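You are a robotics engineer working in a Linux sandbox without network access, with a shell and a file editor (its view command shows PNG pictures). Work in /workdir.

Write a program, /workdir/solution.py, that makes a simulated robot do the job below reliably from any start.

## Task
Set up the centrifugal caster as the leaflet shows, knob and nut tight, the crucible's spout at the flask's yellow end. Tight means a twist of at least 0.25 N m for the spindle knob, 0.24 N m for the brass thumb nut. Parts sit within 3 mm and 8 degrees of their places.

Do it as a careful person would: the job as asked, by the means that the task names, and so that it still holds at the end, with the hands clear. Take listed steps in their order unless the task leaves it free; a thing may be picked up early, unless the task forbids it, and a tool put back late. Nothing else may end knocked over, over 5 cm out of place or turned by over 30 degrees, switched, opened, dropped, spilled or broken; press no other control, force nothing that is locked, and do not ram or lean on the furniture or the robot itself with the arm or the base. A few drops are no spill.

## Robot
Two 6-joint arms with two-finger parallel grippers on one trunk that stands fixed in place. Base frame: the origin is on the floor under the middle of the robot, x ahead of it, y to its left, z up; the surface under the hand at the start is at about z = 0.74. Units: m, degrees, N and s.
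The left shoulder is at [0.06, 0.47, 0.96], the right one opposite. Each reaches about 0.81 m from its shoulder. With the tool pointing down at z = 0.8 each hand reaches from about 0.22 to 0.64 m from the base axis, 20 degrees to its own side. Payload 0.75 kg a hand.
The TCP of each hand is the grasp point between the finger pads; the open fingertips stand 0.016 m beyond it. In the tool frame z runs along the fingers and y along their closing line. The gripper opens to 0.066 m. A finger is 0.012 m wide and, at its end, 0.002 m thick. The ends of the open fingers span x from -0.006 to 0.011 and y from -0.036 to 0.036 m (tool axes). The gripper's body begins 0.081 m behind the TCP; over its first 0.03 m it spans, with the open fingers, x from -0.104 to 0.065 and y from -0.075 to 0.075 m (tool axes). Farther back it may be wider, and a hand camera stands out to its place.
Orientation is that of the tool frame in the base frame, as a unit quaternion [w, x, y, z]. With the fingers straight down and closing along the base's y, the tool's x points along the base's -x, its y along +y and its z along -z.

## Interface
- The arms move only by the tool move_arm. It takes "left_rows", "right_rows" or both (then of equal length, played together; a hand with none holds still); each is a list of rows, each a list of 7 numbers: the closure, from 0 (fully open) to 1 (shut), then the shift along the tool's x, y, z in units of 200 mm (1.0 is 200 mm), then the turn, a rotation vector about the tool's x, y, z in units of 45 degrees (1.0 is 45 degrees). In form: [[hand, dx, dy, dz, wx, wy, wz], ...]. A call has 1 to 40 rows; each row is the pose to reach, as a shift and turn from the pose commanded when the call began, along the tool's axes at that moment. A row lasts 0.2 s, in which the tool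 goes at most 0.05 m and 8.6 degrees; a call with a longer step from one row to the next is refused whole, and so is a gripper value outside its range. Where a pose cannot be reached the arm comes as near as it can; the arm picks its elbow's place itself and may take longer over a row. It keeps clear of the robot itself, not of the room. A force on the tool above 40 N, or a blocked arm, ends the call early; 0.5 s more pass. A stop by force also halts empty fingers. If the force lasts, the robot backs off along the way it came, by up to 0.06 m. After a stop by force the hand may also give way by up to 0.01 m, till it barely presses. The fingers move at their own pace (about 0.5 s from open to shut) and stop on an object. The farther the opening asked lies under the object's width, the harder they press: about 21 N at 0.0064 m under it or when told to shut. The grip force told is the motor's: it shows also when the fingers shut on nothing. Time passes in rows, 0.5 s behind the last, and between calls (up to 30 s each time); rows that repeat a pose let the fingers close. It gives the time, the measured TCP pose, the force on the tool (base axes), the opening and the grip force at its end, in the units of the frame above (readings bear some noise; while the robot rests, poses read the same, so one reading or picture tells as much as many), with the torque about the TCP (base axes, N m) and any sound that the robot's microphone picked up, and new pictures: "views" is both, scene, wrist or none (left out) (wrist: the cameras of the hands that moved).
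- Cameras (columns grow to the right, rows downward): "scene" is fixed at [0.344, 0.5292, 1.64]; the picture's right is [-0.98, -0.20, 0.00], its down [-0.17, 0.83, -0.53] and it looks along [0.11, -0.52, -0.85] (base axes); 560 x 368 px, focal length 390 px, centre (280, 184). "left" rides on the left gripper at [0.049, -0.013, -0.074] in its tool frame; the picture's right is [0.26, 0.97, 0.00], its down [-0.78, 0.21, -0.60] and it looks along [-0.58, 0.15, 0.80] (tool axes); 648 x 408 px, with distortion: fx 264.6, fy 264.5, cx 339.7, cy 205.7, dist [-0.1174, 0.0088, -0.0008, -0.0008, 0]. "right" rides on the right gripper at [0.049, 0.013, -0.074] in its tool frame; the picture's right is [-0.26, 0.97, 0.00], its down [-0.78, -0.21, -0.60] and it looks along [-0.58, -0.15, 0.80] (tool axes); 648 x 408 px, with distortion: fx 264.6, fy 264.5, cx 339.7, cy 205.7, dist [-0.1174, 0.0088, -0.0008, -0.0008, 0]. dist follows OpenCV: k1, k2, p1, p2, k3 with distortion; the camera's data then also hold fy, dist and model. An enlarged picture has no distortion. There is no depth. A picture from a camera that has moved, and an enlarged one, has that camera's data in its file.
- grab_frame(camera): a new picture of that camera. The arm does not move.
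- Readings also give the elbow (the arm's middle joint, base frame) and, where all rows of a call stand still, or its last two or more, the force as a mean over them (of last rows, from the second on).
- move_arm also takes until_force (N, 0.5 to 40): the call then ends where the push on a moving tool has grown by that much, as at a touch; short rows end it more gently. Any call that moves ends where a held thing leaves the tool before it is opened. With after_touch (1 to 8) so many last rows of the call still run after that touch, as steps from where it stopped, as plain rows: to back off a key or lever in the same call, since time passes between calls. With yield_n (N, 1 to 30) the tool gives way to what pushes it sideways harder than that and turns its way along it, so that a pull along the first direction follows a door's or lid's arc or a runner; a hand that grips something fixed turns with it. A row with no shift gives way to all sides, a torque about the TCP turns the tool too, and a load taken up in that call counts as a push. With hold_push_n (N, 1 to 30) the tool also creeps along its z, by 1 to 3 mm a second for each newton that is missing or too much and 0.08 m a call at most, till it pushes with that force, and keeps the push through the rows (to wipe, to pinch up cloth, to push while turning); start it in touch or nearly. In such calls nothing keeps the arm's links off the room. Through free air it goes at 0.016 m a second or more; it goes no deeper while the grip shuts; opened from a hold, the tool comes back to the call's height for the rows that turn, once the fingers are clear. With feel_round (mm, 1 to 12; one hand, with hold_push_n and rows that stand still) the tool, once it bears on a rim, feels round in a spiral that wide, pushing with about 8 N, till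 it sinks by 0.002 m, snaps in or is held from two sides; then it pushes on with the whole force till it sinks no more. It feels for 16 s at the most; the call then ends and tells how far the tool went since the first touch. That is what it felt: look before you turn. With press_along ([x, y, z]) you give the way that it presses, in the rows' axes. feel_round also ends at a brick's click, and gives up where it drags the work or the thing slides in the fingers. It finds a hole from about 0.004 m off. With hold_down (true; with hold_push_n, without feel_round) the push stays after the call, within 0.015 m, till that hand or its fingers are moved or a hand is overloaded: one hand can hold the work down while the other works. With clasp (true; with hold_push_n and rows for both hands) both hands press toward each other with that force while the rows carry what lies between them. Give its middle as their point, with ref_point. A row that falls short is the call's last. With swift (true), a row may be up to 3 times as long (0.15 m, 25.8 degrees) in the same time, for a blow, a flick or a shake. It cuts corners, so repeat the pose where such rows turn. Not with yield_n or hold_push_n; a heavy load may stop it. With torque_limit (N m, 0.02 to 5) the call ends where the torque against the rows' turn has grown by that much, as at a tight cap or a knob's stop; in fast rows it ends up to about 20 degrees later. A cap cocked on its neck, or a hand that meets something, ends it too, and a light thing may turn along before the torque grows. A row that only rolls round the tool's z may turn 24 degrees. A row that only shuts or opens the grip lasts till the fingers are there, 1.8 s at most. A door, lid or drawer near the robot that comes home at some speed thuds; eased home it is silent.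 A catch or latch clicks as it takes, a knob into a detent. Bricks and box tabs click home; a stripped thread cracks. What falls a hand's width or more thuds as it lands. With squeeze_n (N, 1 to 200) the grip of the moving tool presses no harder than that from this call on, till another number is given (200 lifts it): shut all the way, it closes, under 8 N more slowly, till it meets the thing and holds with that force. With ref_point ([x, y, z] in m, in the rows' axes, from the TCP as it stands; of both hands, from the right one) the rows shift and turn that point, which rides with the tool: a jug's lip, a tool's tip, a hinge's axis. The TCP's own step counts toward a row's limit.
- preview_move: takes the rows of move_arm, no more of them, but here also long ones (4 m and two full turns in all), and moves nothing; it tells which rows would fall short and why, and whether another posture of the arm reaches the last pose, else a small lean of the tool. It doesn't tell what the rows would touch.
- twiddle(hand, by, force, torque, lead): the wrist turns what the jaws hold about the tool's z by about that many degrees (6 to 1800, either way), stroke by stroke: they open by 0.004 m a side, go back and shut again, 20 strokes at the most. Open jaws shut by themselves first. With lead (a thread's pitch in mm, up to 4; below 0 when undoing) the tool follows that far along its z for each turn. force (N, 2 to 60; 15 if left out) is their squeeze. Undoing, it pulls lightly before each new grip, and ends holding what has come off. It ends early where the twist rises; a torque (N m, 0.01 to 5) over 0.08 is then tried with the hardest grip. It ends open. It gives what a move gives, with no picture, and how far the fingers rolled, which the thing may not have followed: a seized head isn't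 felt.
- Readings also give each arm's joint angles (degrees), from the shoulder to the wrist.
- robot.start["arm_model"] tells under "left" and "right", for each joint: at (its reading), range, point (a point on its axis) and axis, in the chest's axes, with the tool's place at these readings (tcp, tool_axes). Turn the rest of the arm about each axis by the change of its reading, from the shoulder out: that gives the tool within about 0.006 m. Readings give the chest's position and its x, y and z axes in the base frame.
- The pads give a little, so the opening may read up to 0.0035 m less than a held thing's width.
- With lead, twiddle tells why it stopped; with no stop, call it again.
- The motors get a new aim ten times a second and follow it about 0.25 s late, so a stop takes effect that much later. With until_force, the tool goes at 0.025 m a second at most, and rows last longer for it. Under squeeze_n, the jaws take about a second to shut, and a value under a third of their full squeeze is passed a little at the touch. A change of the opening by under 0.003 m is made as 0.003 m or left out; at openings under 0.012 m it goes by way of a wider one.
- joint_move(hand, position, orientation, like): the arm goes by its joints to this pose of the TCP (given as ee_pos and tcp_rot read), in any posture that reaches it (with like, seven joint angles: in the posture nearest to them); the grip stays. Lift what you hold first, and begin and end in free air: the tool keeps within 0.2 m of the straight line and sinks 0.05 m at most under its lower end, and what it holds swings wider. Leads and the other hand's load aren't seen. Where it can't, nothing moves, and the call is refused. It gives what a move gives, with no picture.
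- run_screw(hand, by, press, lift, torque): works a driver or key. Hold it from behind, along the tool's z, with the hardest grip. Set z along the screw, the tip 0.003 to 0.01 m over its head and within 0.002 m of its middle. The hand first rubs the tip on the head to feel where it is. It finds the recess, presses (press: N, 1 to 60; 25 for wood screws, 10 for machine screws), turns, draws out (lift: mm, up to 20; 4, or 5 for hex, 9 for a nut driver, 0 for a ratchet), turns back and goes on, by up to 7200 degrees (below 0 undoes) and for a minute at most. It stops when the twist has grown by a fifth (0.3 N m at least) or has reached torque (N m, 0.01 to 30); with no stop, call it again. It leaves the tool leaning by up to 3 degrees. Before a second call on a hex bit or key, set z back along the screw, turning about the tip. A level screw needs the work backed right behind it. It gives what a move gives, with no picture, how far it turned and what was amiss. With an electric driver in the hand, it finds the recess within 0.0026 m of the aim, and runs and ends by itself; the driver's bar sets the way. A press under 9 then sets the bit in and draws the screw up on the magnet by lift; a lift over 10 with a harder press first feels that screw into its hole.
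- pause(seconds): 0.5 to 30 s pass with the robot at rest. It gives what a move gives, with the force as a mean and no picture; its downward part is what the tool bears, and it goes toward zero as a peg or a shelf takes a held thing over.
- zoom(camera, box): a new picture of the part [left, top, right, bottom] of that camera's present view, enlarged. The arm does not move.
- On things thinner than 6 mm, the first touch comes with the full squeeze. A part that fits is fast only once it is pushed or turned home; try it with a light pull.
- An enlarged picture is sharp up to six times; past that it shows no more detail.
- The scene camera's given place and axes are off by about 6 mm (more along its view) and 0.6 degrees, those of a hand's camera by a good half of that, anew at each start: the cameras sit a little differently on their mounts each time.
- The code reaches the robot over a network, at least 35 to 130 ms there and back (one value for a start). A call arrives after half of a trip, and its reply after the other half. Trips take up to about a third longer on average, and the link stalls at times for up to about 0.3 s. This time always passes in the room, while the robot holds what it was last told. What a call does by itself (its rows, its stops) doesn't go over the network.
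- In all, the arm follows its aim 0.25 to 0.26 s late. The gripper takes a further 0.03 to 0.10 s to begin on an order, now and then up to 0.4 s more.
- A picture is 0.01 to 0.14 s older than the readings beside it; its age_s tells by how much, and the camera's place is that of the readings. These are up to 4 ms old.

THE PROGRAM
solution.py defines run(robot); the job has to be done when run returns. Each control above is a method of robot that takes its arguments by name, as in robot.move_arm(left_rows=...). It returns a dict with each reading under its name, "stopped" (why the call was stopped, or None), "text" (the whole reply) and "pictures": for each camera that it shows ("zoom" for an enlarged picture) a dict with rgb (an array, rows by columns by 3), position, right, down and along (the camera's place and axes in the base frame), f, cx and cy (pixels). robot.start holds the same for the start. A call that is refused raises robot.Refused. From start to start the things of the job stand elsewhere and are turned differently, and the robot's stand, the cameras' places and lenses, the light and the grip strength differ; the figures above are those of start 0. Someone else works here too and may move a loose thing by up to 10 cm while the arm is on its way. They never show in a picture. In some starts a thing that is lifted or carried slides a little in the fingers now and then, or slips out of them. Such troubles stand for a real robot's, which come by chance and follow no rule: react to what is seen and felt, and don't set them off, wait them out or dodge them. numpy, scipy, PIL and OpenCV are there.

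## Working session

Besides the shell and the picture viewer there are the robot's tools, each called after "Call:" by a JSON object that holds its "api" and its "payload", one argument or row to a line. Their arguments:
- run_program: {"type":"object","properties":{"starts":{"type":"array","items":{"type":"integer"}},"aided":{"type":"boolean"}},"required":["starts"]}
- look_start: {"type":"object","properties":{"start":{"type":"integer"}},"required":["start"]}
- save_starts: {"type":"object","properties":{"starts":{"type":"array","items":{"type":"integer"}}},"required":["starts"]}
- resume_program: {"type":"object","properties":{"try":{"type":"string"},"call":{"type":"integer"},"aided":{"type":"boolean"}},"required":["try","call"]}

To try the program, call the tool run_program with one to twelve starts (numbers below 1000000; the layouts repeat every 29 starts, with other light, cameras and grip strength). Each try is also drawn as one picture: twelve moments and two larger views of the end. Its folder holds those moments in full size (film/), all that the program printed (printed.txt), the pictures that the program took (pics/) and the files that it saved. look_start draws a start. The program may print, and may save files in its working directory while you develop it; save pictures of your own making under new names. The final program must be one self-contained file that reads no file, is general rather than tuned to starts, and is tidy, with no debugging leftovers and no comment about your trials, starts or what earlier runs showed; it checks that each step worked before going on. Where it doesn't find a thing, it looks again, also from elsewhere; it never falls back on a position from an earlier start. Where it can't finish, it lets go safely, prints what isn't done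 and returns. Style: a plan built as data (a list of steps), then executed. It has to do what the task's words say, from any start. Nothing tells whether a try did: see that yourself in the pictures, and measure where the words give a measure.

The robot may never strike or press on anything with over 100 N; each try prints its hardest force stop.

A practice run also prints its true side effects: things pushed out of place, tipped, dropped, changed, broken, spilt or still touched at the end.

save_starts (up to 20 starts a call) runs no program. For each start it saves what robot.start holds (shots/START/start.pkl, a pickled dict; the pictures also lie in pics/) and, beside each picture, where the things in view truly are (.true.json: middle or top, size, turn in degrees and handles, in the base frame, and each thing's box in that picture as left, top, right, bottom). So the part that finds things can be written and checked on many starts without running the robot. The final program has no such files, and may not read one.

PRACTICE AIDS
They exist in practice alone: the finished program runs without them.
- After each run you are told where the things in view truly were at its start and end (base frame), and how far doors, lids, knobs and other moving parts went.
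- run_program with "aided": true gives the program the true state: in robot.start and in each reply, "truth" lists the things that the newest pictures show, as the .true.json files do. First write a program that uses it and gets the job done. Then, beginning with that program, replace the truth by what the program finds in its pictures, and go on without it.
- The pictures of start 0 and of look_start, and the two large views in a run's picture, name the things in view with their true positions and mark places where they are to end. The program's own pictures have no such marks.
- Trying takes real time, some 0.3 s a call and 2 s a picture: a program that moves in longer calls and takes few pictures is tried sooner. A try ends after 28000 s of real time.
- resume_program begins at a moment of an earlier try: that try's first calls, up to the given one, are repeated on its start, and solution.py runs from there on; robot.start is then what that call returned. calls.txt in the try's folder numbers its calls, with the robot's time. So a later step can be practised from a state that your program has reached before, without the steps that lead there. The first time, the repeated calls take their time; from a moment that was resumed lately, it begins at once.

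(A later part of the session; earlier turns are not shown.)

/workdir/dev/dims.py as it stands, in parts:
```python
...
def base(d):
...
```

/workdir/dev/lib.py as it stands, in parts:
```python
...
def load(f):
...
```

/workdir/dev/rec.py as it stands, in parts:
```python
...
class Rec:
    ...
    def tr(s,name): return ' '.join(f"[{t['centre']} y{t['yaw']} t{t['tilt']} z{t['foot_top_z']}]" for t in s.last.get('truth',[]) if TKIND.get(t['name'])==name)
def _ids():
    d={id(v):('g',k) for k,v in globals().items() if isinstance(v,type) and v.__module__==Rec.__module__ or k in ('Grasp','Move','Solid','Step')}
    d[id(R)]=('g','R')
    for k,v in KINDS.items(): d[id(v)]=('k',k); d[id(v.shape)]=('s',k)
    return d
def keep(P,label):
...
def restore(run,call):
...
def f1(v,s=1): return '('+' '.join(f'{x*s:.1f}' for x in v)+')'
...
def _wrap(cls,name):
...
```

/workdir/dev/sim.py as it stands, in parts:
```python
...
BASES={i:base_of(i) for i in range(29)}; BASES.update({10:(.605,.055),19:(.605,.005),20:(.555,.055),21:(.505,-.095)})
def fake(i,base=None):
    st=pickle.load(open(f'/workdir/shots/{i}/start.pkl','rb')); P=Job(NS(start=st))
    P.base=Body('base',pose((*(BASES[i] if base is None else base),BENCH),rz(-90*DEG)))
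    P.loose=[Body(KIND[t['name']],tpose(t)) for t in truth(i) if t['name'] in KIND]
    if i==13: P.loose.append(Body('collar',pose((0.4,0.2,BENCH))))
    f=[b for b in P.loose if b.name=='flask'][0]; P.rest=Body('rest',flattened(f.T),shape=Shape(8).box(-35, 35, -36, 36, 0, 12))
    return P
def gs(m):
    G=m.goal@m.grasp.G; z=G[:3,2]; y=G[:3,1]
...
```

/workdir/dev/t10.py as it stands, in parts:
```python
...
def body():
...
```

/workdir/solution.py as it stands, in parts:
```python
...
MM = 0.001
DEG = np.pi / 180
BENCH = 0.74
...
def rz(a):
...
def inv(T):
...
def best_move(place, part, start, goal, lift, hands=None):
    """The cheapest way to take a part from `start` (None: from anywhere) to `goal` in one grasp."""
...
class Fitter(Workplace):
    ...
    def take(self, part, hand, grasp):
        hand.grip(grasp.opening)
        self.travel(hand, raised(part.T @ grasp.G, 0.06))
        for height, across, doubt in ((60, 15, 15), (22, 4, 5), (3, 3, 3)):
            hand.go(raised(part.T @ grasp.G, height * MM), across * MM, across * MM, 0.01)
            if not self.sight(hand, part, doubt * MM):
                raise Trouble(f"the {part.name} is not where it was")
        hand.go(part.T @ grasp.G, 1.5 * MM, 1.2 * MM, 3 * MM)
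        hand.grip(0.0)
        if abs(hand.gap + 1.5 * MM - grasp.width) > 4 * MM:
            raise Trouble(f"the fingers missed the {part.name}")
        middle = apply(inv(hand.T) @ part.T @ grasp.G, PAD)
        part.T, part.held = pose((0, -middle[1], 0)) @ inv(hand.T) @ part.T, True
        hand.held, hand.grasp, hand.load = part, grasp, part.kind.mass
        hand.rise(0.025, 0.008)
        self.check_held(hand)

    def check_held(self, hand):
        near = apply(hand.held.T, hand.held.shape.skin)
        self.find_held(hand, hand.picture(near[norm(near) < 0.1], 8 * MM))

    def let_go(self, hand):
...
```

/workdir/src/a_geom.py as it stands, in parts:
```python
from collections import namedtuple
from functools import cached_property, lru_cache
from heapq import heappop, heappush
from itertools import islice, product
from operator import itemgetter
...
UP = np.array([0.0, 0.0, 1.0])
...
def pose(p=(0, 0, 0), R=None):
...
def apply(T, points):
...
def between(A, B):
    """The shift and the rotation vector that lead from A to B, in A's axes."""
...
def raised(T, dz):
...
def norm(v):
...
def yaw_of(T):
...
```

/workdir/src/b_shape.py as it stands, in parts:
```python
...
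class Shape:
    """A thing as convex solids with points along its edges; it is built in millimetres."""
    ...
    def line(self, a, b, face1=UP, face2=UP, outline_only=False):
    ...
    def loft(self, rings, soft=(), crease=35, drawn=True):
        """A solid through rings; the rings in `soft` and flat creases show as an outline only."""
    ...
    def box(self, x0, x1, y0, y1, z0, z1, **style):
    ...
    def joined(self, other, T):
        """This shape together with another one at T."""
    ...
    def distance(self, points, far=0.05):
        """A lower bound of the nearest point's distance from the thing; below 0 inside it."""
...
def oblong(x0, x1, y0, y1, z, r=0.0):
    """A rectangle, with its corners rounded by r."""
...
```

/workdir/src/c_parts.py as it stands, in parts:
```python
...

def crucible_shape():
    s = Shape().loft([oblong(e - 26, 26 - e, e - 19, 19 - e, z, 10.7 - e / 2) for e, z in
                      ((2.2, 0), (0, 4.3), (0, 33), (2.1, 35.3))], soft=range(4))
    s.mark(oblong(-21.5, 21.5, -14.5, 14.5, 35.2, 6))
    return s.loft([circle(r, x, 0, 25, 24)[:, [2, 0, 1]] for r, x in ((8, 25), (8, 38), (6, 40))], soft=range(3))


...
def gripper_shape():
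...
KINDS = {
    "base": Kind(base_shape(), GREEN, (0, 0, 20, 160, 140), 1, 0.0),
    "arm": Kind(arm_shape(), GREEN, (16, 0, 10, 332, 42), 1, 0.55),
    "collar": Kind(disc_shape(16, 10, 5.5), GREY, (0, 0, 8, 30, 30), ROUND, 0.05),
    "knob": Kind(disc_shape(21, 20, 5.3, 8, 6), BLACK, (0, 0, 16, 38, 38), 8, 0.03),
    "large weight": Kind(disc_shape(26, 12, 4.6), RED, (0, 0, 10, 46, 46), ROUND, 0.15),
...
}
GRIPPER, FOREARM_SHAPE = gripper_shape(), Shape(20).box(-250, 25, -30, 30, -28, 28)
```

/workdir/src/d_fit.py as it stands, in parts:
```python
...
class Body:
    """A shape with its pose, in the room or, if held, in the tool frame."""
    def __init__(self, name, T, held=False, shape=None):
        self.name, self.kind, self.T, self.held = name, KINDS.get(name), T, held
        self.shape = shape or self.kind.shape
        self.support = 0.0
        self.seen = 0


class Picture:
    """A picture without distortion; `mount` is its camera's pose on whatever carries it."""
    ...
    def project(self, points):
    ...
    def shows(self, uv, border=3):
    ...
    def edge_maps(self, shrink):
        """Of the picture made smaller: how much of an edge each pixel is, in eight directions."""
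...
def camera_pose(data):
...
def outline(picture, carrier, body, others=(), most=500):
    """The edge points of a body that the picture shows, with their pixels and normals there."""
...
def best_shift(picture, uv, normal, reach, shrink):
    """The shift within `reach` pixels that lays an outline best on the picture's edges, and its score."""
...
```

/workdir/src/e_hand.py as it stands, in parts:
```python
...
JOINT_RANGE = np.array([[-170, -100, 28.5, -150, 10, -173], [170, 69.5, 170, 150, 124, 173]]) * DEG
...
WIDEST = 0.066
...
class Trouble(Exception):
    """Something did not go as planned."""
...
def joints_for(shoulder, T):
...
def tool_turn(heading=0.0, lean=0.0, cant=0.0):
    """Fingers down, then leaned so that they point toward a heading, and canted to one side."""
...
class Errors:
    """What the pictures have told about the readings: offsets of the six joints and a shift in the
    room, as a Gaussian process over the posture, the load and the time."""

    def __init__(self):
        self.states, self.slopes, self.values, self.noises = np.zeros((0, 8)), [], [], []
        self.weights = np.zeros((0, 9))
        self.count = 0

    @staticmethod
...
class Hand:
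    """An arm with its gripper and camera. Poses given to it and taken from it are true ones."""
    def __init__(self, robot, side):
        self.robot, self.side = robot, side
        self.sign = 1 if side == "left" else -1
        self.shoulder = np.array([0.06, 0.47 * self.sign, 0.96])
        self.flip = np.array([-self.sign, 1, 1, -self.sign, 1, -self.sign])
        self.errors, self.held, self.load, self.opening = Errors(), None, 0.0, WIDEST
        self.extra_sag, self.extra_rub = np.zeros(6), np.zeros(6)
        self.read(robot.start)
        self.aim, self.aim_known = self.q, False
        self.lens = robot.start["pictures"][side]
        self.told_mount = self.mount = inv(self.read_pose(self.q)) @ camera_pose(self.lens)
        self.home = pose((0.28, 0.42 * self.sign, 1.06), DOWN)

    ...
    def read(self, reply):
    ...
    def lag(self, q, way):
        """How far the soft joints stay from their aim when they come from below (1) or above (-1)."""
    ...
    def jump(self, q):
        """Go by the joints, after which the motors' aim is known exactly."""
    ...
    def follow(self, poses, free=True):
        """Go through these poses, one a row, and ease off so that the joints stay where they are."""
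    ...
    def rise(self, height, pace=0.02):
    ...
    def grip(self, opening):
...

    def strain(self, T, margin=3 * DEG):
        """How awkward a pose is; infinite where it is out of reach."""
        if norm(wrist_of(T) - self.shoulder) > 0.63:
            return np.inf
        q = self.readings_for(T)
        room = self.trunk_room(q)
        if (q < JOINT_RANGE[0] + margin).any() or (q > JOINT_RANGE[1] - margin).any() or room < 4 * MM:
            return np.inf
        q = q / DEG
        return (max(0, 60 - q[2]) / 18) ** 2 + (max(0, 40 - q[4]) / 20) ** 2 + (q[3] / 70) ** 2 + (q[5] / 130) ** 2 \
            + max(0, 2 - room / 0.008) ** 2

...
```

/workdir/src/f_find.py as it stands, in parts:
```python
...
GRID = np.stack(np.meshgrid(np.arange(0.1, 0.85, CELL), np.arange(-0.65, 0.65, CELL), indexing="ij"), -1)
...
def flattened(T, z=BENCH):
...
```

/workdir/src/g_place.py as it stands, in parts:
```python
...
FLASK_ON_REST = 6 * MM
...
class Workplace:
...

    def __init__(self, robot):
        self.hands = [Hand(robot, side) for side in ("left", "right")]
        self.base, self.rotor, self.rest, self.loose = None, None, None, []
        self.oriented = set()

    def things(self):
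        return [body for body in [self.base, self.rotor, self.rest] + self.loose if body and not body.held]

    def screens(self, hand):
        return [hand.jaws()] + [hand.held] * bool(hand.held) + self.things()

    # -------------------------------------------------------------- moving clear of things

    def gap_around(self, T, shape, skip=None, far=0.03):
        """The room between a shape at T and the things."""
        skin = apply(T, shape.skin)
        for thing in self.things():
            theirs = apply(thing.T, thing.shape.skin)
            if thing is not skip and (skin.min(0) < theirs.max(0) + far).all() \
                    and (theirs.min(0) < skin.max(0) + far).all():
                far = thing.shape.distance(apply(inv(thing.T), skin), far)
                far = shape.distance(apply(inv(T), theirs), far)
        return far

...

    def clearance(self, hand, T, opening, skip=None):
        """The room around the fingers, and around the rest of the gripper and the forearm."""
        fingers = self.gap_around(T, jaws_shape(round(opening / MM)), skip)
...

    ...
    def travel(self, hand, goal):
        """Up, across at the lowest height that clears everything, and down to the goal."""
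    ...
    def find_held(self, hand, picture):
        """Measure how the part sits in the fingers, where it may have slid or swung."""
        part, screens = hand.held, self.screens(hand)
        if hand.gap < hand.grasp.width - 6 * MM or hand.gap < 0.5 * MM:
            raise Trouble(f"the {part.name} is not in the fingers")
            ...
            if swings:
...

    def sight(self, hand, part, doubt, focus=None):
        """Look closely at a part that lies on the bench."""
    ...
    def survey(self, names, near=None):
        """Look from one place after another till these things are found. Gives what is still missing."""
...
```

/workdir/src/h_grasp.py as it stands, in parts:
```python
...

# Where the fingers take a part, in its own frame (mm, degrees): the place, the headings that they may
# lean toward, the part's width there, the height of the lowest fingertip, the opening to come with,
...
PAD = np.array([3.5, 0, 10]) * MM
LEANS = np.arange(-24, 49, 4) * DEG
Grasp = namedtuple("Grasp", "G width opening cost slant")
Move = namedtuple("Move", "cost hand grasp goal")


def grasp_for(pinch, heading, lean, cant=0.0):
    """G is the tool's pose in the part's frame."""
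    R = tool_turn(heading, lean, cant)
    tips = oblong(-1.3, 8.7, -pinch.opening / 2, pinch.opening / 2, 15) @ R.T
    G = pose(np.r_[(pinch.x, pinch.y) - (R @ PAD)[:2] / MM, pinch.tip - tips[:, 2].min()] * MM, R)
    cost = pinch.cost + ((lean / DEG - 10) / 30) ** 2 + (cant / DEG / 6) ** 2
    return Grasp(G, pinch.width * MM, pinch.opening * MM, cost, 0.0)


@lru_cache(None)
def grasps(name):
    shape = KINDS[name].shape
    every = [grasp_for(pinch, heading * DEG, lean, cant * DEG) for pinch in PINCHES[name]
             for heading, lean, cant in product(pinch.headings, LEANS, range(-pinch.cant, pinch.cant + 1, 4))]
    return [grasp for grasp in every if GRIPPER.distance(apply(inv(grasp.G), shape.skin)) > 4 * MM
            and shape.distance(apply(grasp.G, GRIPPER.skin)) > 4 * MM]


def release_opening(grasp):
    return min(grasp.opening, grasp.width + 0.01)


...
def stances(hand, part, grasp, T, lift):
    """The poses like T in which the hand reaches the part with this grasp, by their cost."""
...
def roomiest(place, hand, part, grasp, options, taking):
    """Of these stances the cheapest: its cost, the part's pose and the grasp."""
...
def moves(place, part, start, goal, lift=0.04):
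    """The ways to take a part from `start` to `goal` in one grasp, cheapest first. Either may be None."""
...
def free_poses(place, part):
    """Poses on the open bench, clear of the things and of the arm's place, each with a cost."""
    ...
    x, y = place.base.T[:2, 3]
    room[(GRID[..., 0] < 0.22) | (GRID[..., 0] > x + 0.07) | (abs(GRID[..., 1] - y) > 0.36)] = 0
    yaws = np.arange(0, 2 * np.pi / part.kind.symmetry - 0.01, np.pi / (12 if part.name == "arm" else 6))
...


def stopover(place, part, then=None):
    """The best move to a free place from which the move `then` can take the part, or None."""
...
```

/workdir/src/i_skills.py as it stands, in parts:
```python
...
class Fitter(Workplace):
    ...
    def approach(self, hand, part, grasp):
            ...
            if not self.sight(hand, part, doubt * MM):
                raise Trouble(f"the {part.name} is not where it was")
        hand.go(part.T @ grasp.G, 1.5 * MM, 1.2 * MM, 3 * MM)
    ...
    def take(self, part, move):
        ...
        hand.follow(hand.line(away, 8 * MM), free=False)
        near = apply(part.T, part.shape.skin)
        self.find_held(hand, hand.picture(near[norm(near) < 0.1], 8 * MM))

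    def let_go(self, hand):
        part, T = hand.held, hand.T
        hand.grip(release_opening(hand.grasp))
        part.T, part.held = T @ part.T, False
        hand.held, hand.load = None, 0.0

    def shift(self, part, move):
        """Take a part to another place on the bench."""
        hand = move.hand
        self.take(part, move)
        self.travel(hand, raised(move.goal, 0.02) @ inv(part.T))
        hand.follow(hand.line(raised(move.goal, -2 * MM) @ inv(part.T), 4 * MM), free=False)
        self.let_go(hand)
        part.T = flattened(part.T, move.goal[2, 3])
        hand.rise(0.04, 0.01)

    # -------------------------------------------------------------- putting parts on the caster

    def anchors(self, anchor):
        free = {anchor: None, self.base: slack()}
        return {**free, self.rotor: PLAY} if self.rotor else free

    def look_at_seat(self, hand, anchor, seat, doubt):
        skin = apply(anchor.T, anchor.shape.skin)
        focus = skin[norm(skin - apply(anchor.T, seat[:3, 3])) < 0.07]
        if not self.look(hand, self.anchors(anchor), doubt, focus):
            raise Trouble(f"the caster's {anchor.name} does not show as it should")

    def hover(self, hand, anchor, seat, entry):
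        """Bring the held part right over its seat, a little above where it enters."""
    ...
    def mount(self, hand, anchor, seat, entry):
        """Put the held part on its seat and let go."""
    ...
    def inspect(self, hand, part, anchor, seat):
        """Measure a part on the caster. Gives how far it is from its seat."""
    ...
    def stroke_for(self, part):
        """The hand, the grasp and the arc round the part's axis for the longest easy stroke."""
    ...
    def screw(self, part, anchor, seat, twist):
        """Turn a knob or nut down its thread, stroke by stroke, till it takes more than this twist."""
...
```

View /workdir/dev/a.png

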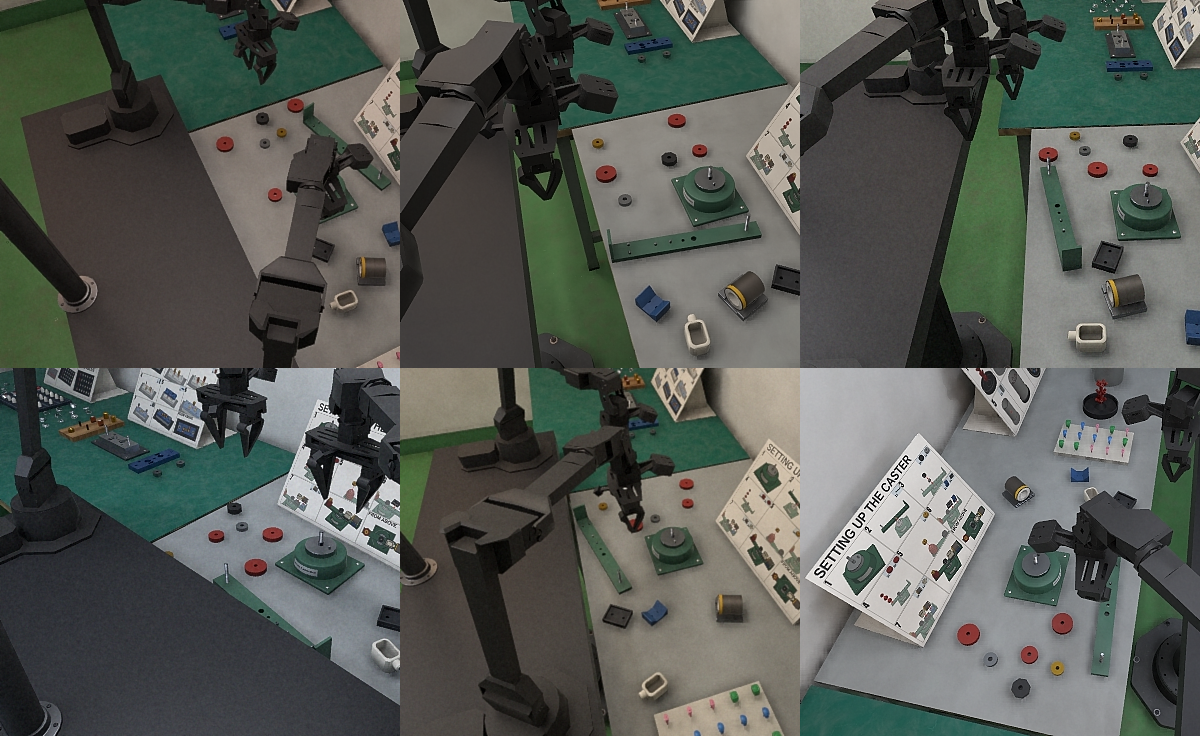

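```bash
cd /workdir && cat > dev/t21.py <<'EOF'
from sim import *
def sheet(u,v): return np.c_[v*0.132,u*0.21,0.003+v*0.262]
t=np.linspace(0,1,30)
sides=[sheet(2*t-1,0*t),sheet(2*t-1,0*t+1),sheet(0*t-1,t),sheet(0*t+1,t)]
res={}; ims=[]
for i in range(29):
    st=pickle.load(open(f'/workdir/shots/{i}/start.pkl','rb')); d=st['pictures']['scene']; pic=Picture(d); C=inv(camera_pose(d))
    maps=np.array(pic.edge_maps(1)); bx,by=BASES[i]
    X,Y=np.meshgrid(np.arange(0.08,0.36,0.004)+bx,np.arange(-0.35,0.35,0.004)+by); S=np.c_[X.ravel(),Y.ravel(),X.ravel()*0+BENCH]
    best=(-1,)
    for yaw in np.arange(-30,31,1.)*DEG:
        sc=0
        for s in sides:
            uv=pic.project(apply(C,S[:,None]+s@rz(yaw).T)); dd=uv[:,-1]-uv[:,0]; k=np.round(np.arctan2(dd[:,0],-dd[:,1])*8/np.pi).astype(int)%8
            ok=pic.shows(uv); u=np.where(ok[...,None],uv+.5,0).astype(int); sc=sc+(maps[k[:,None],u[...,1],u[...,0]]*ok).mean(1)
        j=sc.argmax()
        if sc[j]>best[0]: best=(sc[j],pose(S[j],rz(yaw)))
    T=best[1]; res[i]=T; im=cv2.imread(f'/workdir/shots/{i}/pics/000_scene.png')
    for s in sides:
        uv=pic.project(apply(C@T,s)).astype(int); cv2.line(im,tuple(uv[0]),tuple(uv[-1]),(0,0,255),2)
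    ims.append(cv2.resize(im,None,fx=.45,fy=.45,interpolation=cv2.INTER_AREA))
    P=fake(i); o=[]
    for b in P.things():
        c=apply(inv(T)@b.T,b.shape.corners); dx=np.maximum(0,-c[:,0]); dy=np.maximum(0,abs(c[:,1])-.21); k=np.hypot(dx,dy).argmin(); o.append((np.hypot(dx,dy)[k],b.name,dx[k],dy[k]))
    o.sort()
    print(i,'%.2f'%best[0],(T[:2,3]-(bx,by)).round(3),round(yaw_of(T)/DEG),[f'{n} {a*1e3:.0f},{b*1e3:.0f}' for _,n,a,b in o[:2]])
pickle.dump(res,open('/workdir/dev/leaf.pkl','wb'))
ims.append(ims[0]*0); cv2.imwrite('/workdir/dev/a.png',np.vstack([np.hstack(ims[k:k+6]) for k in range(0,30,6)]))
EOF
python3 dev/t21.py
```

```text
0 2.43 [0.2   0.042] -4 ['large weight 65,0', 'rest 61,43']
1 2.57 [ 0.212 -0.078] -1 ['cradle 42,0', 'rest 63,0']
2 2.21 [ 0.26  -0.014] 2 ['large weight 98,0', 'rest 119,0']
3 2.29 [0.192 0.062] -1 ['large weight 68,0', 'base 120,0']
4 1.82 [0.148 0.07 ] -4 ['base 68,0', 'rest 12,82']
5 2.39 [ 0.204 -0.014] 2 ['cradle 48,0', 'large weight 54,0']
6 2.50 [ 0.22  -0.006] -1 ['arm 26,0', 'cradle 84,0']
7 1.91 [0.244 0.082] 2 ['large weight 130,0', 'rest 132,55']
8 2.01 [0.232 0.038] -4 ['large weight 74,0', 'rest 83,115']
9 2.22 [0.22  0.026] 6 ['carriage 78,0', 'small weight 87,0']
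10 2.25 [ 0.144 -0.138] -2 ['carriage 35,0', 'base 76,0']
11 2.41 [ 0.124 -0.13 ] 1 ['arm 0,18', 'base 50,0']
12 2.14 [ 0.188 -0.066] 8 ['small weight 48,0', 'large weight 67,51']
13 2.27 [ 0.184 -0.03 ] 3 ['cradle 21,0', 'small weight 22,11']
14 1.90 [0.22  0.042] -4 ['carriage 18,46', 'cradle 67,6']
15 2.39 [ 0.18  -0.046] -6 ['rest 32,0', 'flask 41,0']
16 2.08 [ 0.196 -0.038] 2 ['small weight 41,0', 'rest 104,3']
17 2.07 [ 0.244 -0.078] 2 ['collar 135,0', 'small weight 144,57']
18 2.28 [0.188 0.05 ] -1 ['arm 78,0', 'base 116,0']
19 2.23 [0.184 0.03 ] 5 ['base 109,0', 'small weight 111,0']
20 2.44 [ 0.188 -0.078] -2 ['rest 36,16', 'flask 44,24']
21 2.14 [ 0.24  -0.038] 0 ['large weight 58,114', 'large weight 127,25']
22 2.11 [ 0.224 -0.122] 8 ['small weight 64,94', 'rest 115,0']
23 2.44 [ 0.176 -0.026] 6 ['carriage 84,0', 'collar 83,22']
24 2.37 [ 0.172 -0.09 ] 1 ['small weight 81,0', 'base 99,0']
25 2.01 [0.176 0.066] -4 ['rest 3,87', 'cradle 89,0']
26 2.26 [0.224 0.058] -5 ['rest 81,31', 'flask 82,43']
27 2.39 [0.184 0.102] -14 ['base 67,0', 'carriage 66,28']
28 1.88 [ 0.172 -0.078] -1 ['small weight 33,0', 'cradle 46,0']
```

View /workdir/dev/a.png

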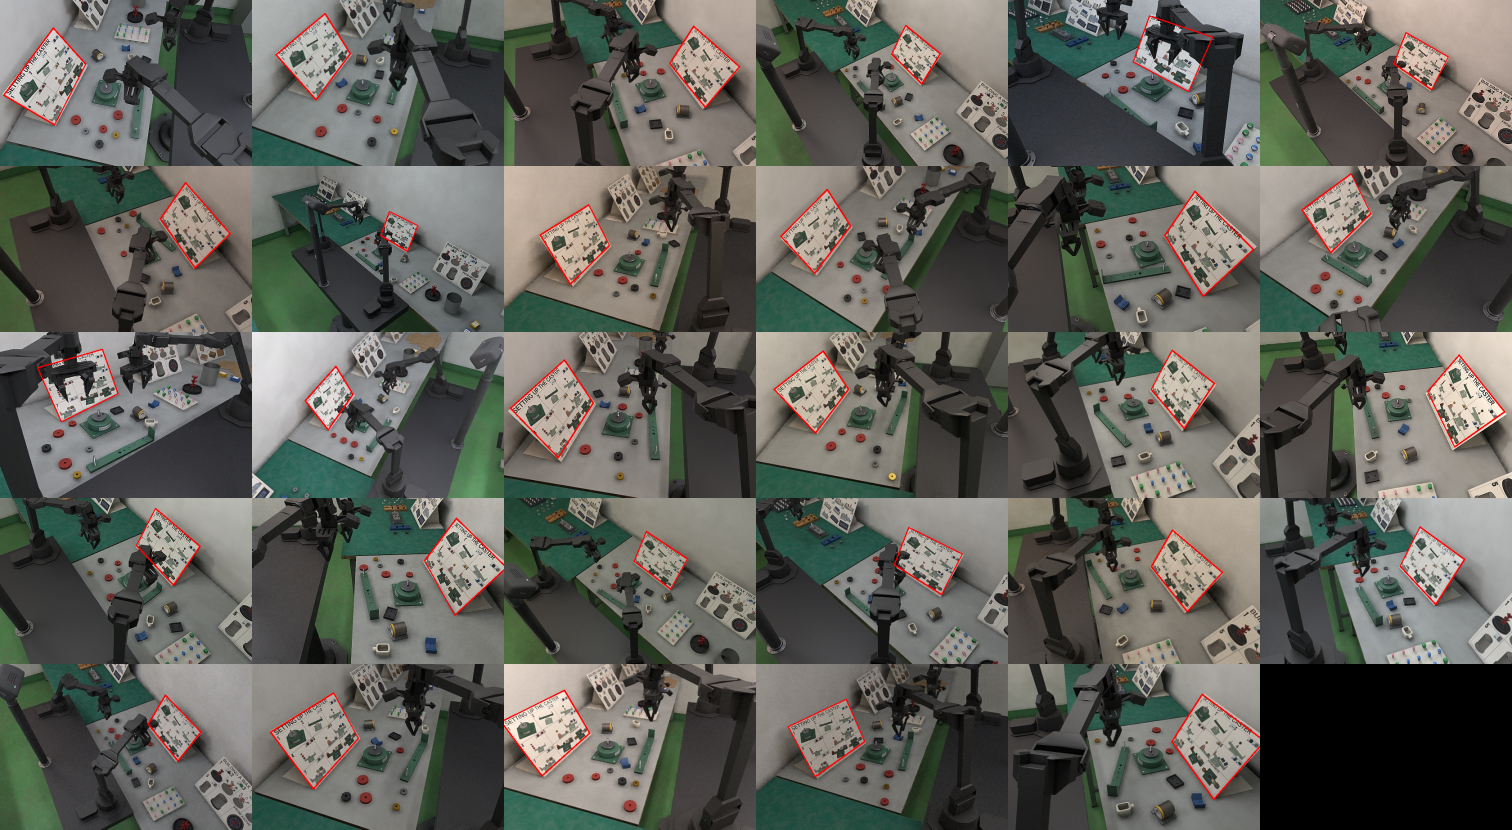

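```bash
cd /workdir && git init -q 2>/dev/null; cat > dev/ed.py <<'EOF'
def sub(f,a,b,n=1):
    p='/workdir/'+(f if '/' in f else 'src/'+f); s=open(p).read()
    assert s.count(a)>=1,(f,a)
    assert n==0 or s.count(a)==n,(f,a,s.count(a))
    open(p,'w').write(s.replace(a,b))
def cut(f,a,b,new):
    "replace from the start of a up to (not including) b"
    p='/workdir/'+(f if '/' in f else 'src/'+f); s=open(p).read(); assert s.count(a)==1,(f,a,s.count(a)); i=s.index(a); j=s.index(b,i+1) if b else len(s)
    open(p,'w').write(s[:i]+new+s[j:])
EOF
python3 - <<'EOF'
import sys; sys.path.insert(0,'/workdir/dev')
from ed import *
sub('d_fit.py','''        self.support = 0.0
        self.seen = 0
''','''        self.support, self.seen, self.spread = 0.0, 0, (None, None)

    def extent(self):
        """The points of its skin in the room, and the box around them."""
        if self.spread[0] is not self.T or self.spread[1] is not self.shape:
            skin = apply(self.T, self.shape.skin)
            self.spread = self.T, self.shape, skin, skin.min(0), skin.max(0)
        return self.spread[2:]
''')
sub('c_parts.py','''GRIPPER, FOREARM_SHAPE = gripper_shape(), Shape(20).box(-250, 25, -30, 30, -28, 28)
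''','''GRIPPER, FOREARM_SHAPE = gripper_shape(), Shape(20).box(-250, 25, -30, 30, -28, 28)
FLASK_REST = Shape(8).box(-35, 35, -36, 36, 0, 12)
LEAFLET = Shape(15).loft([[(-10, y, 0), (185, y, 0), (150, y, 275), (128, y, 275)] for y in (-220, 220)])
''')
open('/workdir/src/f_find.py','a').write('''def leaflet_in(pictures, camera, base):
    """The upright sheet behind the base whose outline the pictures show best: its score and pose."""
    maps = np.max([picture.edge_maps(1) for picture in pictures], 0)
    corners = np.array([(0, -210, 3), (0, 210, 3), (132, 210, 265), (132, -210, 265)]) * MM
    sides = np.linspace(corners, np.roll(corners, -1, 0), 20, axis=1)
    spots = base.T[:3, 3] + np.mgrid[0.07:0.36:0.005, -0.3:0.3:0.005, 0:1].reshape(3, -1).T
    results = []
    for yaw in np.arange(-30, 31, 1.5) * DEG:
        uv = pictures[-1].project(apply(inv(camera), spots[:, None, None] + sides @ rz(yaw).T))
        du, dv = np.moveaxis(uv[:, :, -1:] - uv[:, :, :1], -1, 0)
        shown = pictures[-1].shows(uv)
        u, v = np.moveaxis((uv + 0.5).astype(int) * shown[..., None], -1, 0)
        scores = (maps[np.round(np.arctan2(du, -dv) * 8 / np.pi).astype(int) % 8, v, u] * shown).mean((1, 2))
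        results.append((scores.max(), pose(spots[scores.argmax()], rz(yaw))))
    return max(results, key=itemgetter(0))


''')
cut('g_place.py','    def __init__(self, robot):','    def screens','''    def __init__(self, robot):
        self.robot, self.hands = robot, [Hand(robot, side) for side in ("left", "right")]
        self.base, self.rotor, self.rest, self.leaflet, self.loose = None, None, None, None, []
        self.oriented = set()

    def things(self):
        return [body for body in [self.base, self.rotor, self.rest, self.leaflet] + self.loose
                if body and not body.held]

''')
cut('g_place.py','    def gap_around','    def clearance','''    def gap_around(self, T, shape, skip=None, far=0.02):
        """The room between a shape at T and the things."""
        skin = apply(T, shape.skin)
        low, high = skin.min(0), skin.max(0)
        for thing in self.things():
            theirs, their_low, their_high = thing.extent()
            if thing is not skip and max(*(low - their_high), *(their_low - high)) < far:
                far = thing.shape.distance(apply(inv(thing.T), skin), far)
                far = shape.distance(apply(inv(T), theirs), far)
        return far

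    def headroom(self, points):
        """The room over the bench and over low things that may stand beside the parts."""
        return (points[:, 2] - BENCH - 0.045 * (abs(points[:, 1] - self.base.T[1, 3]) > 0.41)).min()

''')
sub('g_place.py','shape=Shape(8).box(-35, 35, -36, 36, 0, 12))','shape=FLASK_REST)')
s=open('/workdir/src/g_place.py').read().rstrip('\n')+'''

    def find_leaflet(self):
        """Find the leaflet's stand with the scene camera, which the known things set right."""
        scene = self.robot.start["pictures"]["scene"]
        camera, pictures = camera_pose(scene), [Picture(scene)]
        for hand in self.hands:
            self.travel(hand, hand.home)
            picture = Picture(self.robot.grab_frame(camera="scene")["pictures"]["scene"])
            _, uv, normal = map(np.vstack, zip(*[outline(picture, camera, body, (), 80) for body in self.things()]))
            picture.centre = picture.centre + best_shift(picture, uv, normal, 16, 1)[0]
            pictures.append(picture)
        score, T = leaflet_in(pictures, camera, self.base)
        if score < 0.25:
            raise Trouble("the leaflet is not to be seen")
        self.leaflet = Body("leaflet", T, shape=LEAFLET)


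'''
open('/workdir/src/g_place.py','w').write(s)
EOF
python3 - <<'EOF'
import sys; sys.path.insert(0,'/workdir/dev')
from sim import *
lo=[];hi=[]
for i in range(29):
    P=fake(i); s=np.vstack([b.extent()[0] for b in P.loose])-P.base.T[:3,3]; lo.append(s.min(0)); hi.append(s.max(0))
print(np.sort(np.array(lo),0)[:6].T,np.sort(np.array(hi),0)[-6:].T)
old=pickle.load(open('/workdir/dev/leaf.pkl','rb'))
for i in range(29,40):
    d=pickle.load(open(f'/workdir/shots/{i}/start.pkl','rb'))['pictures']['scene']; t=time.time()
    s,T=leaflet_in([Picture(d)],camera_pose(d),fake(i-29).base); print(i,round(s,2),between(old[i-29],T)[[0,1,5]]/[MM,MM,DEG],round(time.time()-t,1))
EOF
```

```text
[[-0.2662 -0.2618 -0.2605 -0.2539 -0.2525 -0.2508]
 [-0.4199 -0.4185 -0.4181 -0.4165 -0.4149 -0.4145]
 [ 0.      0.      0.      0.      0.      0.    ]] [[0.1704 0.1713 0.1783 0.192  0.1933 0.2229]
 [0.3359 0.336  0.3442 0.3475 0.3569 0.358 ]
 [0.066  0.066  0.066  0.066  0.066  0.066 ]]
29 0.59 [ 15.8005 -10.9244  -2.    ] 2.1
30 0.58 [-1.8775 -7.0338 -2.    ] 2.0
31 0.52 [-20.0227  -0.3014  -2.    ] 2.1
32 0.48 [ 2.8599  8.0511 -0.5   ] 2.2
33 0.58 [  3.739  -24.7996  -0.5   ] 2.2
34 0.5 [  0.6155 -11.0282  -0.5   ] 2.2
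35 0.59 [-9.8414 -9.1732  1.    ] 2.2
36 0.56 [-49.9124 -25.2735  -0.5   ] 2.2
37 0.44 [-23.4811  20.4118   1.    ] 2.2
38 0.61 [-2.4639 24.3912  0.    ] 2.2
39 0.59 [ 0.1967 23.0209  2.    ] 2.3
```

```bash
cd /workdir && python3 - <<'EOF'
import sys; sys.path.insert(0,'/workdir/dev')
from sim import *
res={}
for i in range(40):
    P=fake(i%29); st=pickle.load(open(f'/workdir/shots/{i}/start.pkl','rb'))
    P.robot=NS(start=st,grab_frame=lambda camera:st); P.travel=lambda *a:None
    P.find_leaflet(); res[i]=P.leaflet.T
    if i>28: print(i,between(res[i-29],res[i])[[0,1,5]]/[MM,MM,DEG])
    if i in (4,22,33): print(i,apply(res[i],[0.066,0,0]),yaw_of(res[i])/DEG)
pickle.dump(res,open('/workdir/dev/leaf.pkl','wb'))
EOF
```

```text
4 [0.6458 0.0498 0.74  ] -4.5
22 [ 0.7354 -0.1564  0.74  ] 7.499999999999999
29 [10.3615 -4.2    -1.5   ]
30 [14.864   5.3909  0.    ]
31 [-5.1292 -4.8674 -1.5   ]
32 [-4.9983 -0.1309  0.    ]
33 [15.3461 -3.8077  0.    ]
33 [0.6608 0.0448 0.74  ] -4.5
34 [-9.9966  0.2618  0.    ]
35 [0. 5. 0.]
36 [ -1.3084 -24.9657  -1.5   ]
37 [-10.5097   9.4629   0.    ]
38 [ 6.5405 14.3952  1.5   ]
39 [-5.1292 -4.8674 -1.5   ]
```

```bash
cd /workdir && python3 - <<'EOF'
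import sys; sys.path.insert(0,'/workdir/dev')
from ed import *
sub('c_parts.py','[(-10, y, 0), (185, y, 0), (150, y, 275), (128, y, 275)] for y in (-220, 220)','[(-4, y, 0), (195, y, 0), (165, y, 275), (134, y, 275)] for y in (-222, 222)')
cut('h_grasp.py','# Where the fingers take','PAD =','''# Where the fingers take a part, in its own frame (mm, degrees): the place of the pads, the headings that
# they may lean toward, the part's width there, the least height of a fingertip, the opening to come with,
# the cants to choose from, and a cost.
Pinch = namedtuple("Pinch", "at headings width tip opening cants cost")
LEVEL, CANTED = (0,), (0, -7, 7)
PINCHES = {
    "arm": [Pinch((24, 0, 0), (0, 180), 40, 1, 54, (0, -4, 4, -8, 8), 0),
            Pinch((24, 0, 0), (-14, 14, 166, 194), 44, 1, 62, (0, -4, 4), 3)],
    "collar": [Pinch((0, 0, 0), (0,), 32, 1.5, 52, LEVEL, 0)],
    "knob": [Pinch((0, 0, 0), (22.5,), 41, 5, 58, LEVEL, 0)],
    "large weight": [Pinch((0, 0, 0), (0,), 52, 1.5, 66, LEVEL, 0)],
    "small weight": [Pinch((0, 0, 0), (0,), 40, 1.5, 58, LEVEL, 0)],
    "nut": [Pinch((0, 0, 0), (15,), 30.5, 3, 48, LEVEL, 0)],
    "carriage": [Pinch((0, 0, 0), (0,), 49.6, 2, 66, CANTED, 0), Pinch((29.6, 0, 0), (90, -90), 4.3, 9, 20, LEVEL, 1.5)],
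    "cradle": [Pinch((0, 0, 0), (0,), 56, 5, 66, CANTED, 0), Pinch((0, 14, 0), (90, -90), 40, 2, 50, LEVEL, 0.5)],
    "crucible": [Pinch((2, 0, 20), (0, 180), 38, 12, 56, CANTED, 0),
                 Pinch((0, 0, 22), (52, 128, -52, -128), 55.7, 14, 66, LEVEL, 1)],
    "flask": [Pinch((0, 0, 22), (0, 180), 50, 8, 66, (0, -8, 8, -16, 16, -22, 22), 0)],
}
''')
cut('h_grasp.py','def grasp_for','def release_opening','''def grasp_for(pinch, heading, lean, cant=0.0):
    """G is the tool's pose in the part's frame."""
    R = tool_turn(heading, lean, cant)
    tips = oblong(-1.3, 8.7, -pinch.opening / 2, pinch.opening / 2, 15) @ R.T
    at = np.maximum(pinch.at - R @ PAD / MM, (-np.inf, -np.inf, pinch.tip - tips[:, 2].min()))
    cost = pinch.cost + ((lean / DEG - 10) / 30) ** 2 + 1.5 * (cant / DEG / max(*pinch.cants, 1)) ** 2
    return Grasp(pose(at * MM, R), pinch.width * MM, pinch.opening * MM, cost, 0.0)


@lru_cache(None)
def grasps(name):
    shape = KINDS[name].shape
    every = [grasp_for(pinch, heading * DEG, lean, cant * DEG) for pinch in PINCHES[name]
             for heading, lean, cant in product(pinch.headings, LEANS, pinch.cants)]
    return [grasp for grasp in every if GRIPPER.distance(apply(inv(grasp.G), shape.skin)) > 4 * MM
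            and shape.distance(apply(grasp.G, GRIPPER.skin)) > 4 * MM]


''')
sub('h_grasp.py','room[(GRID[..., 0] < 0.22) |','room[(GRID[..., 0] < max(0.2, x - 0.275)) |')
cut('h_grasp.py','def stopover',None,'''def best_move(place, part, start, goal, lift=0.04):
    return next(moves(place, part, start, goal, lift), NO_MOVE)


def pickups(place, part):
    return list(islice(moves(place, part, part.T, None), 24))


def stopover(place, part, firsts, then=NO_MOVE):
    """The best move, with one of the `firsts` grasps, to a free place where the move `then` can begin."""
    options = free_poses(place, part) if firsts else []
    if part.name == "flask" and place.rest:
        options = [(cost + 2, T) for cost, T in options]
        options += [(0, raised(place.rest.T @ pose(R=rz(a)), FLASK_ON_REST)) for a in (0, np.pi)]
    best = NO_MOVE
    for cost, T in sorted(options, key=itemgetter(0)):
        if then.hand and cost < best.cost:
            stands = stances(then.hand, part, then.grasp, T, 0.04)
            stands = [stance for stance in stands if cost + stance[0] < best.cost]
            cost += roomiest(place, then.hand, part, then.grasp, stands, True)[0]
        for taking, hand, grasp, _ in firsts:
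            extra = cost + taking - firsts[0].cost
            if extra < best.cost:
                stands = [stance for stance in stances(hand, part, grasp, T, 0.04) if extra + stance[0] < best.cost]
                putting, end, _ = roomiest(place, hand, part, grasp, stands, False)
                best = min(best, Move(extra + putting - 0.3, hand, grasp, end), key=itemgetter(0))
    return best


''')
sub('h_grasp.py','''Move = namedtuple("Move", "cost hand grasp goal")
''','''Move = namedtuple("Move", "cost hand grasp goal")
NO_MOVE = Move(np.inf, None, None, None)
''')
EOF
cat > src/j_plan.py <<'EOF'
# ------------------------------------------------------------------ the plan

# seat: the part's place on the base or the arm; entry: how far over it the part meets its pin or rim;
# thread: how far over it the part is left, to be screwed down. All in mm; the twist is in N m.
Task = namedtuple("Task", "action part on seat entry thread twist", defaults=[None, None, 0, 0, 0])
PLAN = [
    Task("find", "parts"),
    Task("make room for", "arm"),
    Task("fit", "arm", "base", (0, 0, 62), entry=38),
    Task("fit", "collar", "base", (0, 0, 74), entry=26),
    Task("fit", "knob", "base", (0, 0, 84), entry=16, thread=9),
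    Task("tighten", "knob", "base", (0, 0, 84), twist=0.25),
    Task("fit", "large weight", "arm", (-120, 0, 12), entry=52.5),
    Task("fit", "large weight", "arm", (-120, 0, 24), entry=40.5),
    Task("fit", "small weight", "arm", (-120, 0, 36), entry=28.5),
    Task("fit", "nut", "arm", (-120, 0, 48), entry=16.5, thread=9),
    Task("tighten", "nut", "arm", (-120, 0, 48), twist=0.24),
    Task("fit", "cradle", "arm", (142, 0, 12), entry=7),
    Task("fit", "carriage", "arm", (68, 0, 12), entry=7),
    Task("fit", "crucible", "arm", (68, 0, 20), entry=8),
    Task("fit", "flask", "arm", (142, 0, 20.7), entry=25),
]
FITS = [task for task in PLAN if task.action == "fit"]
ATTEMPTS = 8


def seat_of(task):
    return pose((task.seat + UP * task.thread) * MM)


class Job(Fitter):
    def anchor_of(self, task):
        return self.base if task.on == "base" else self.rotor

    def part_for(self, task):
        """A loose part of the kind that the step needs; what has gone missing is searched for first."""
        self.search_lost()
        for part in self.loose:
            if part.name == task.part:
                return part
        raise Trouble(f"no {task.part} is to be seen")

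    def search_lost(self):
        self.lost = [part for part in self.lost if self.survey([part.name], part.T[:3, 3])]

    def ready_move(self, part, goal, lift):
        """The move that takes the part to its goal, after laying it down elsewhere if that helps."""
        ideal = best_move(self, part, None, goal, lift)
        for tolerance in (3, 6, np.inf) if ideal.hand else ():
            direct = best_move(self, part, part.T, goal, lift)
            if direct.cost < ideal.cost + tolerance:
                return direct
            firsts = pickups(self, part)
            detour = stopover(self, part, firsts, ideal)
            if direct.hand and not detour.hand:
                return direct
            detour = detour if detour.hand else stopover(self, part, firsts)
            if not detour.hand:
                break
            self.shift(part, detour)
        raise Trouble(f"no grasp takes the {part.name} to its place")

    def attach(self, part):
        """Count a part as one with the arm from now on."""
        self.loose = [other for other in self.loose if other is not part]
        if self.rotor:
            self.rotor.shape = self.rotor.shape.joined(part.shape, inv(self.rotor.T) @ part.T)
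        else:
            self.rotor = part

    @contextmanager
    def imagine(self, tasks):
        """For a while, think of these steps as done."""
        loose, self.loose = self.loose, [part for part in self.loose if part.name != "arm"]
        for task in tasks:
            self.attach(Body(task.part, self.anchor_of(task).T @ seat_of(task)))
        yield
        self.loose, self.rotor = loose, None

    # -------------------------------------------------------------- the steps

    def find(self, _):
        if not self.base:
            for hand in self.hands:
                hand.jump(joints_for(hand.shoulder, hand.home))
        wanted = Counter(task.part for task in FITS) - Counter(part.name for part in self.loose)
        missing = self.survey(sorted(wanted.elements(), key=lambda name: -KINDS[name].patch[4]))
        if missing:
            raise Trouble("not to be seen: " + ", ".join(missing))
        self.find_leaflet()

    def make_room_for(self, _):
        """Move away the parts that would be hard to get at once the arm is on."""
        self.search_lost()
        for part in [part for part in self.loose if part.name != "arm"]:
            number = max(k for k, task in enumerate(FITS) if task.part == part.name)
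            task, others = FITS[number], list(self.loose)
            with self.imagine(FITS[:number]):
                later = best_move(self, part, part.T, None)
            if later.cost < 1 and not later.grasp.slant:
                continue
            firsts = pickups(self, part)
            if firsts and (later.cost > firsts[0].cost + 1 or later.grasp.slant):
                with self.imagine(FITS[:number]):
                    ideal = best_move(self, part, None, self.anchor_of(task).T @ seat_of(task))
                    self.loose = others
                    detour = stopover(self, part, firsts, ideal)
                if detour.hand:
                    self.shift(part, detour)

    def fit(self, task):
        anchor, part, entry = self.anchor_of(task), self.part_for(task), (task.entry - task.thread) * MM
        move = self.ready_move(part, anchor.T @ seat_of(task), entry + 0.032)
        seat = inv(anchor.T) @ move.goal
        self.take(part, move)
        self.mount(move.hand, anchor, seat, entry)
        miss = self.inspect(move.hand, part, anchor, seat)
        if norm(miss[:3]) > 2.5 * MM or norm(miss[3:]) > 6 * DEG:
            raise Trouble(f"the {part.name} does not sit right")
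        if not task.thread:
            self.attach(part)

    def tighten(self, task):
        part = self.part_for(task)
        self.screw(part, self.anchor_of(task), seat_of(task), task.twist)
        self.attach(part)

    # -------------------------------------------------------------- when a step goes wrong

    def recover(self):
        """Get the hands free of whatever they touch, and lay down what they hold."""
        for hand in self.hands:
            if hand.held and not hand.holds():
                self.miss(hand.held, hand)
            if not hand.held:
                hand.grip(min(WIDEST, hand.gap + 0.012))
            if hand.T[2, 3] < 1.0:
                hand.rise(0.06, 0.01)
            if not hand.aim_known:
                hand.jump(np.clip(hand.q - hand.lag(hand.q, 0), *JOINT_RANGE))
            if hand.held:
                self.put_aside(hand)

    def carry_out(self, task):
        """Do a step, trying again where it goes wrong. Gives whether it is done."""
        for attempt in range(ATTEMPTS):
            try:
                if attempt:
                    self.recover()
                getattr(self, task.action.replace(" ", "_"))(task)
                return True
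            except (Trouble, self.robot.Refused) as trouble:
                print(f"{task.action} the {task.part}: {trouble}")
        return False

    def withdraw(self):
        for _ in range(3):
            with suppress(Trouble, self.robot.Refused):
                self.recover()
                for hand in self.hands:
                    self.travel(hand, hand.home)
                return


def run(robot):
    job = Job(robot)
    left = list(dropwhile(job.carry_out, PLAN))
    job.withdraw()
    print("Not done: " + "; ".join(f"{task.action} the {task.part}" for task in left) if left
          else "The caster is set up.")
EOF
python3 - <<'EOF'
import sys; sys.path.insert(0,'/workdir/dev')
from ed import *
sub('a_geom.py','from collections import namedtuple\n','from collections import Counter, namedtuple\nfrom contextlib import contextmanager, suppress\n')
sub('a_geom.py','import islice, product','import dropwhile, islice, product')
sub('g_place.py','        self.oriented = set()\n','        self.oriented, self.lost = set(), []\n')
sub('g_place.py','''    # -------------------------------------------------------------- moving clear''','''    def miss(self, part, hand):
        """Take in that a part is no longer where it was thought to be."""
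        if part.held:
            hand.empty()
        self.loose.remove(part)
        self.lost.append(part)

    # -------------------------------------------------------------- moving clear''')
sub('g_place.py','if hand.gap < hand.grasp.width - 6 * MM or hand.gap < 0.5 * MM:','if not hand.holds():')
sub('e_hand.py','''    def strain(self''','''    def holds(self):
        return self.gap > max(self.grasp.width - 6 * MM, 0.5 * MM)

    def empty(self):
        self.held.T, self.held.held = self.T @ self.held.T, False
        self.held, self.load = None, 0.0

    def strain(self''')
sub('e_hand.py','self.errors, self.held, self.load, self.opening = Errors(), None, 0.0, WIDEST','self.errors, self.held, self.grasp, self.load, self.opening = Errors(), None, None, 0.0, WIDEST')
sub('i_skills.py','''                raise Trouble(f"the {part.name} is not where it was")''','''                self.miss(part, hand)
                raise Trouble(f"the {part.name} is not where it was")''')
cut('i_skills.py','    def let_go','    # -------------------------------------------------------------- putting parts','''    def let_go(self, hand):
        hand.grip(release_opening(hand.grasp))
        hand.empty()

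    def lay_down(self, hand, goal):
        part = hand.held
        self.travel(hand, raised(goal, 0.02) @ inv(part.T))
        self.check_held(hand)
        hand.follow(hand.line(raised(goal, -2 * MM) @ inv(part.T), 4 * MM), free=False)
        self.let_go(hand)
        part.T = flattened(part.T, goal[2, 3])
        hand.rise(0.03, 0.01)
        if not self.sight(hand, part, 8 * MM):
            self.miss(part, hand)
            raise Trouble(f"the {part.name} did not stay where it was laid")

    def shift(self, part, move):
        """Take a part to another place on the bench."""
        self.take(part, move)
        self.lay_down(move.hand, move.goal)

    def put_aside(self, hand):
        grasp = hand.grasp._replace(G=inv(hand.held.T))
        move = stopover(self, Body(hand.held.name, hand.T @ hand.held.T), [Move(0, hand, grasp, None)])
        if not move.hand:
            raise Trouble(f"there is no place to lay the {hand.held.name} down")
        self.lay_down(hand, move.goal)

''')
sub('i_skills.py','''        near = apply(part.T, part.shape.skin)
        self.find_held(hand, hand.picture(near[norm(near) < 0.1], 8 * MM))
''','''        self.check_held(hand)

    def check_held(self, hand):
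        near = apply(hand.held.T, hand.held.shape.skin)
        self.find_held(hand, hand.picture(near[norm(near) < 0.1], 8 * MM))
''')
sub('dev/sim.py',"    return P\n","    if os.path.exists('/workdir/dev/leaf.pkl'): P.leaflet=Body('leaflet',pickle.load(open('/workdir/dev/leaf.pkl','rb'))[i],shape=LEAFLET)\n    return P\n")
EOF
cat > dev/t20.py <<'EOF'
from sim import *
for i in map(int,sys.argv[1:]):
    P=fake(i); out=[]; t0=time.time()
    def shift(part,m): out.append(f"<{part.name} {gs(m)} to {m.goal[:2,3].round(2)}>"); part.T=m.goal
    P.shift=shift
    P.make_room_for(None); out.append('|')
    for task in FITS:
        part=P.part_for(task); goal=P.anchor_of(task).T@pose(np.array(task.seat)*MM)
        try:
            m=P.ready_move(part,raised(goal,task.thread*MM),(task.entry-task.thread+32)*MM)
            if m.cost>3.5 or m.grasp.slant: out.append(f"{task.part} {gs(m)};")
        except Trouble as e: out.append(f"**{task.part} {'no ideal' if not next(moves(P,part,None,goal),None) else 'no pick'}**")
        if task.thread:
            part.T=raised(goal,0.009)
            try: h,g,(a,b)=P.stroke_for(part); out+=[f"[{h.side[0]} l{np.arcsin(-g.G[2,0])/DEG:.0f} {(a-b)/DEG:.0f}]"]*int(a-b<1.5)
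            except Trouble: out.append('**stroke**')
        part.T=goal; P.attach(part)
    print(i,np.round(BASES[i],3),*out,f'{time.time()-t0:.0f}s',flush=True)
EOF
cat > dev/full.py <<'EOF'
@_wrap(Fitter,'inspect')
def _(old,P,h,part,anchor,seat):
    m=old(P,h,part,anchor,seat); print(f'  INSPECT {part.name} miss {f1(m[:3],1e3)}{f1(m[3:],1/DEG)} sup {part.support:.2f} true {R.tr(part.name)}'); return m
@_wrap(Fitter,'take')
def _(old,P,part,m):
    G=m.grasp.G; s=f"TAKE {part.name} {m.hand.side[0]} cost {m.cost:.1f} w{m.grasp.width*1e3:.0f} lean {np.arcsin(-G[2,0])/DEG:.0f} cant {np.arcsin(G[2,1])/DEG:.0f} slant {m.grasp.slant} at {f1(part.T[:3,3],1e3)} to {f1(m.goal[:3,3],1e3)}"
    print(s); return old(P,part,m)
@_wrap(Job,'recover')
def _(old,P):
    keep(P,'RECOVER'); return old(P)
for _n in ('find','make_room_for','fit','tighten'):
    @_wrap(Job,_n)
    def _(old,P,task):
        try: return old(P,task)
        except (Trouble,R.Refused) as e:
            print(f'[{R.n}] {task.action} {task.part}: {str(e)[:90]}',file=R.out); R.troubles+=1
            if R.troubles>MAXTROUBLE: raise RuntimeError('too many troubles')
            raise
MAXTROUBLE=6; RESUME=None; LAST=99
def main(R):
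    R.troubles=0; t0=time.time()
    if RESUME: P=restore(*RESUME[:2])
    else: P=Job(R); P.k=0
    if RESUME and len(RESUME)>2: P.recover()
    while P.k<min(LAST,len(PLAN)):
        task=PLAN[P.k]
        if not P.carry_out(task): break
        P.k+=1; keep(P,f'DONE {task.action} {task.part}')
    P.withdraw(); print(f'steps {P.k}/{len(PLAN)} calls {R.n} pics {R.npic} t={R.time:.0f} real {time.time()-t0:.0f} cpu {time.process_time():.0f}',file=R.out)
EOF
sed -i "s/k in ('Grasp','Move','Solid','Step')/k in ('Grasp','Move','Solid','Task')/" dev/rec.py
dev/mk.sh dev/full.py; (OMP_NUM_THREADS=1 python3 dev/t20.py $(seq 0 2 28) > dev/o1.txt 2>&1 &) ; sleep 45; cat dev/o1.txt
```

```text
0 [0.555 0.055] | arm l4.3 w40 l40 c4; carriage r3.9 w4 l36; <flask r4.2 w50 l27 c16 to [ 0.5  -0.25]> 13s
2 [0.505 0.005] <small weight l0.4 w40 l8 to [0.44 0.25]> | 12s
4 [0.455 0.005] <large weight l0.6 w52 l-0 to [0.32 0.2 ]> | <arm l0.3 w40 l12 c-8 to [ 0.26 -0.  ]> 19s
```

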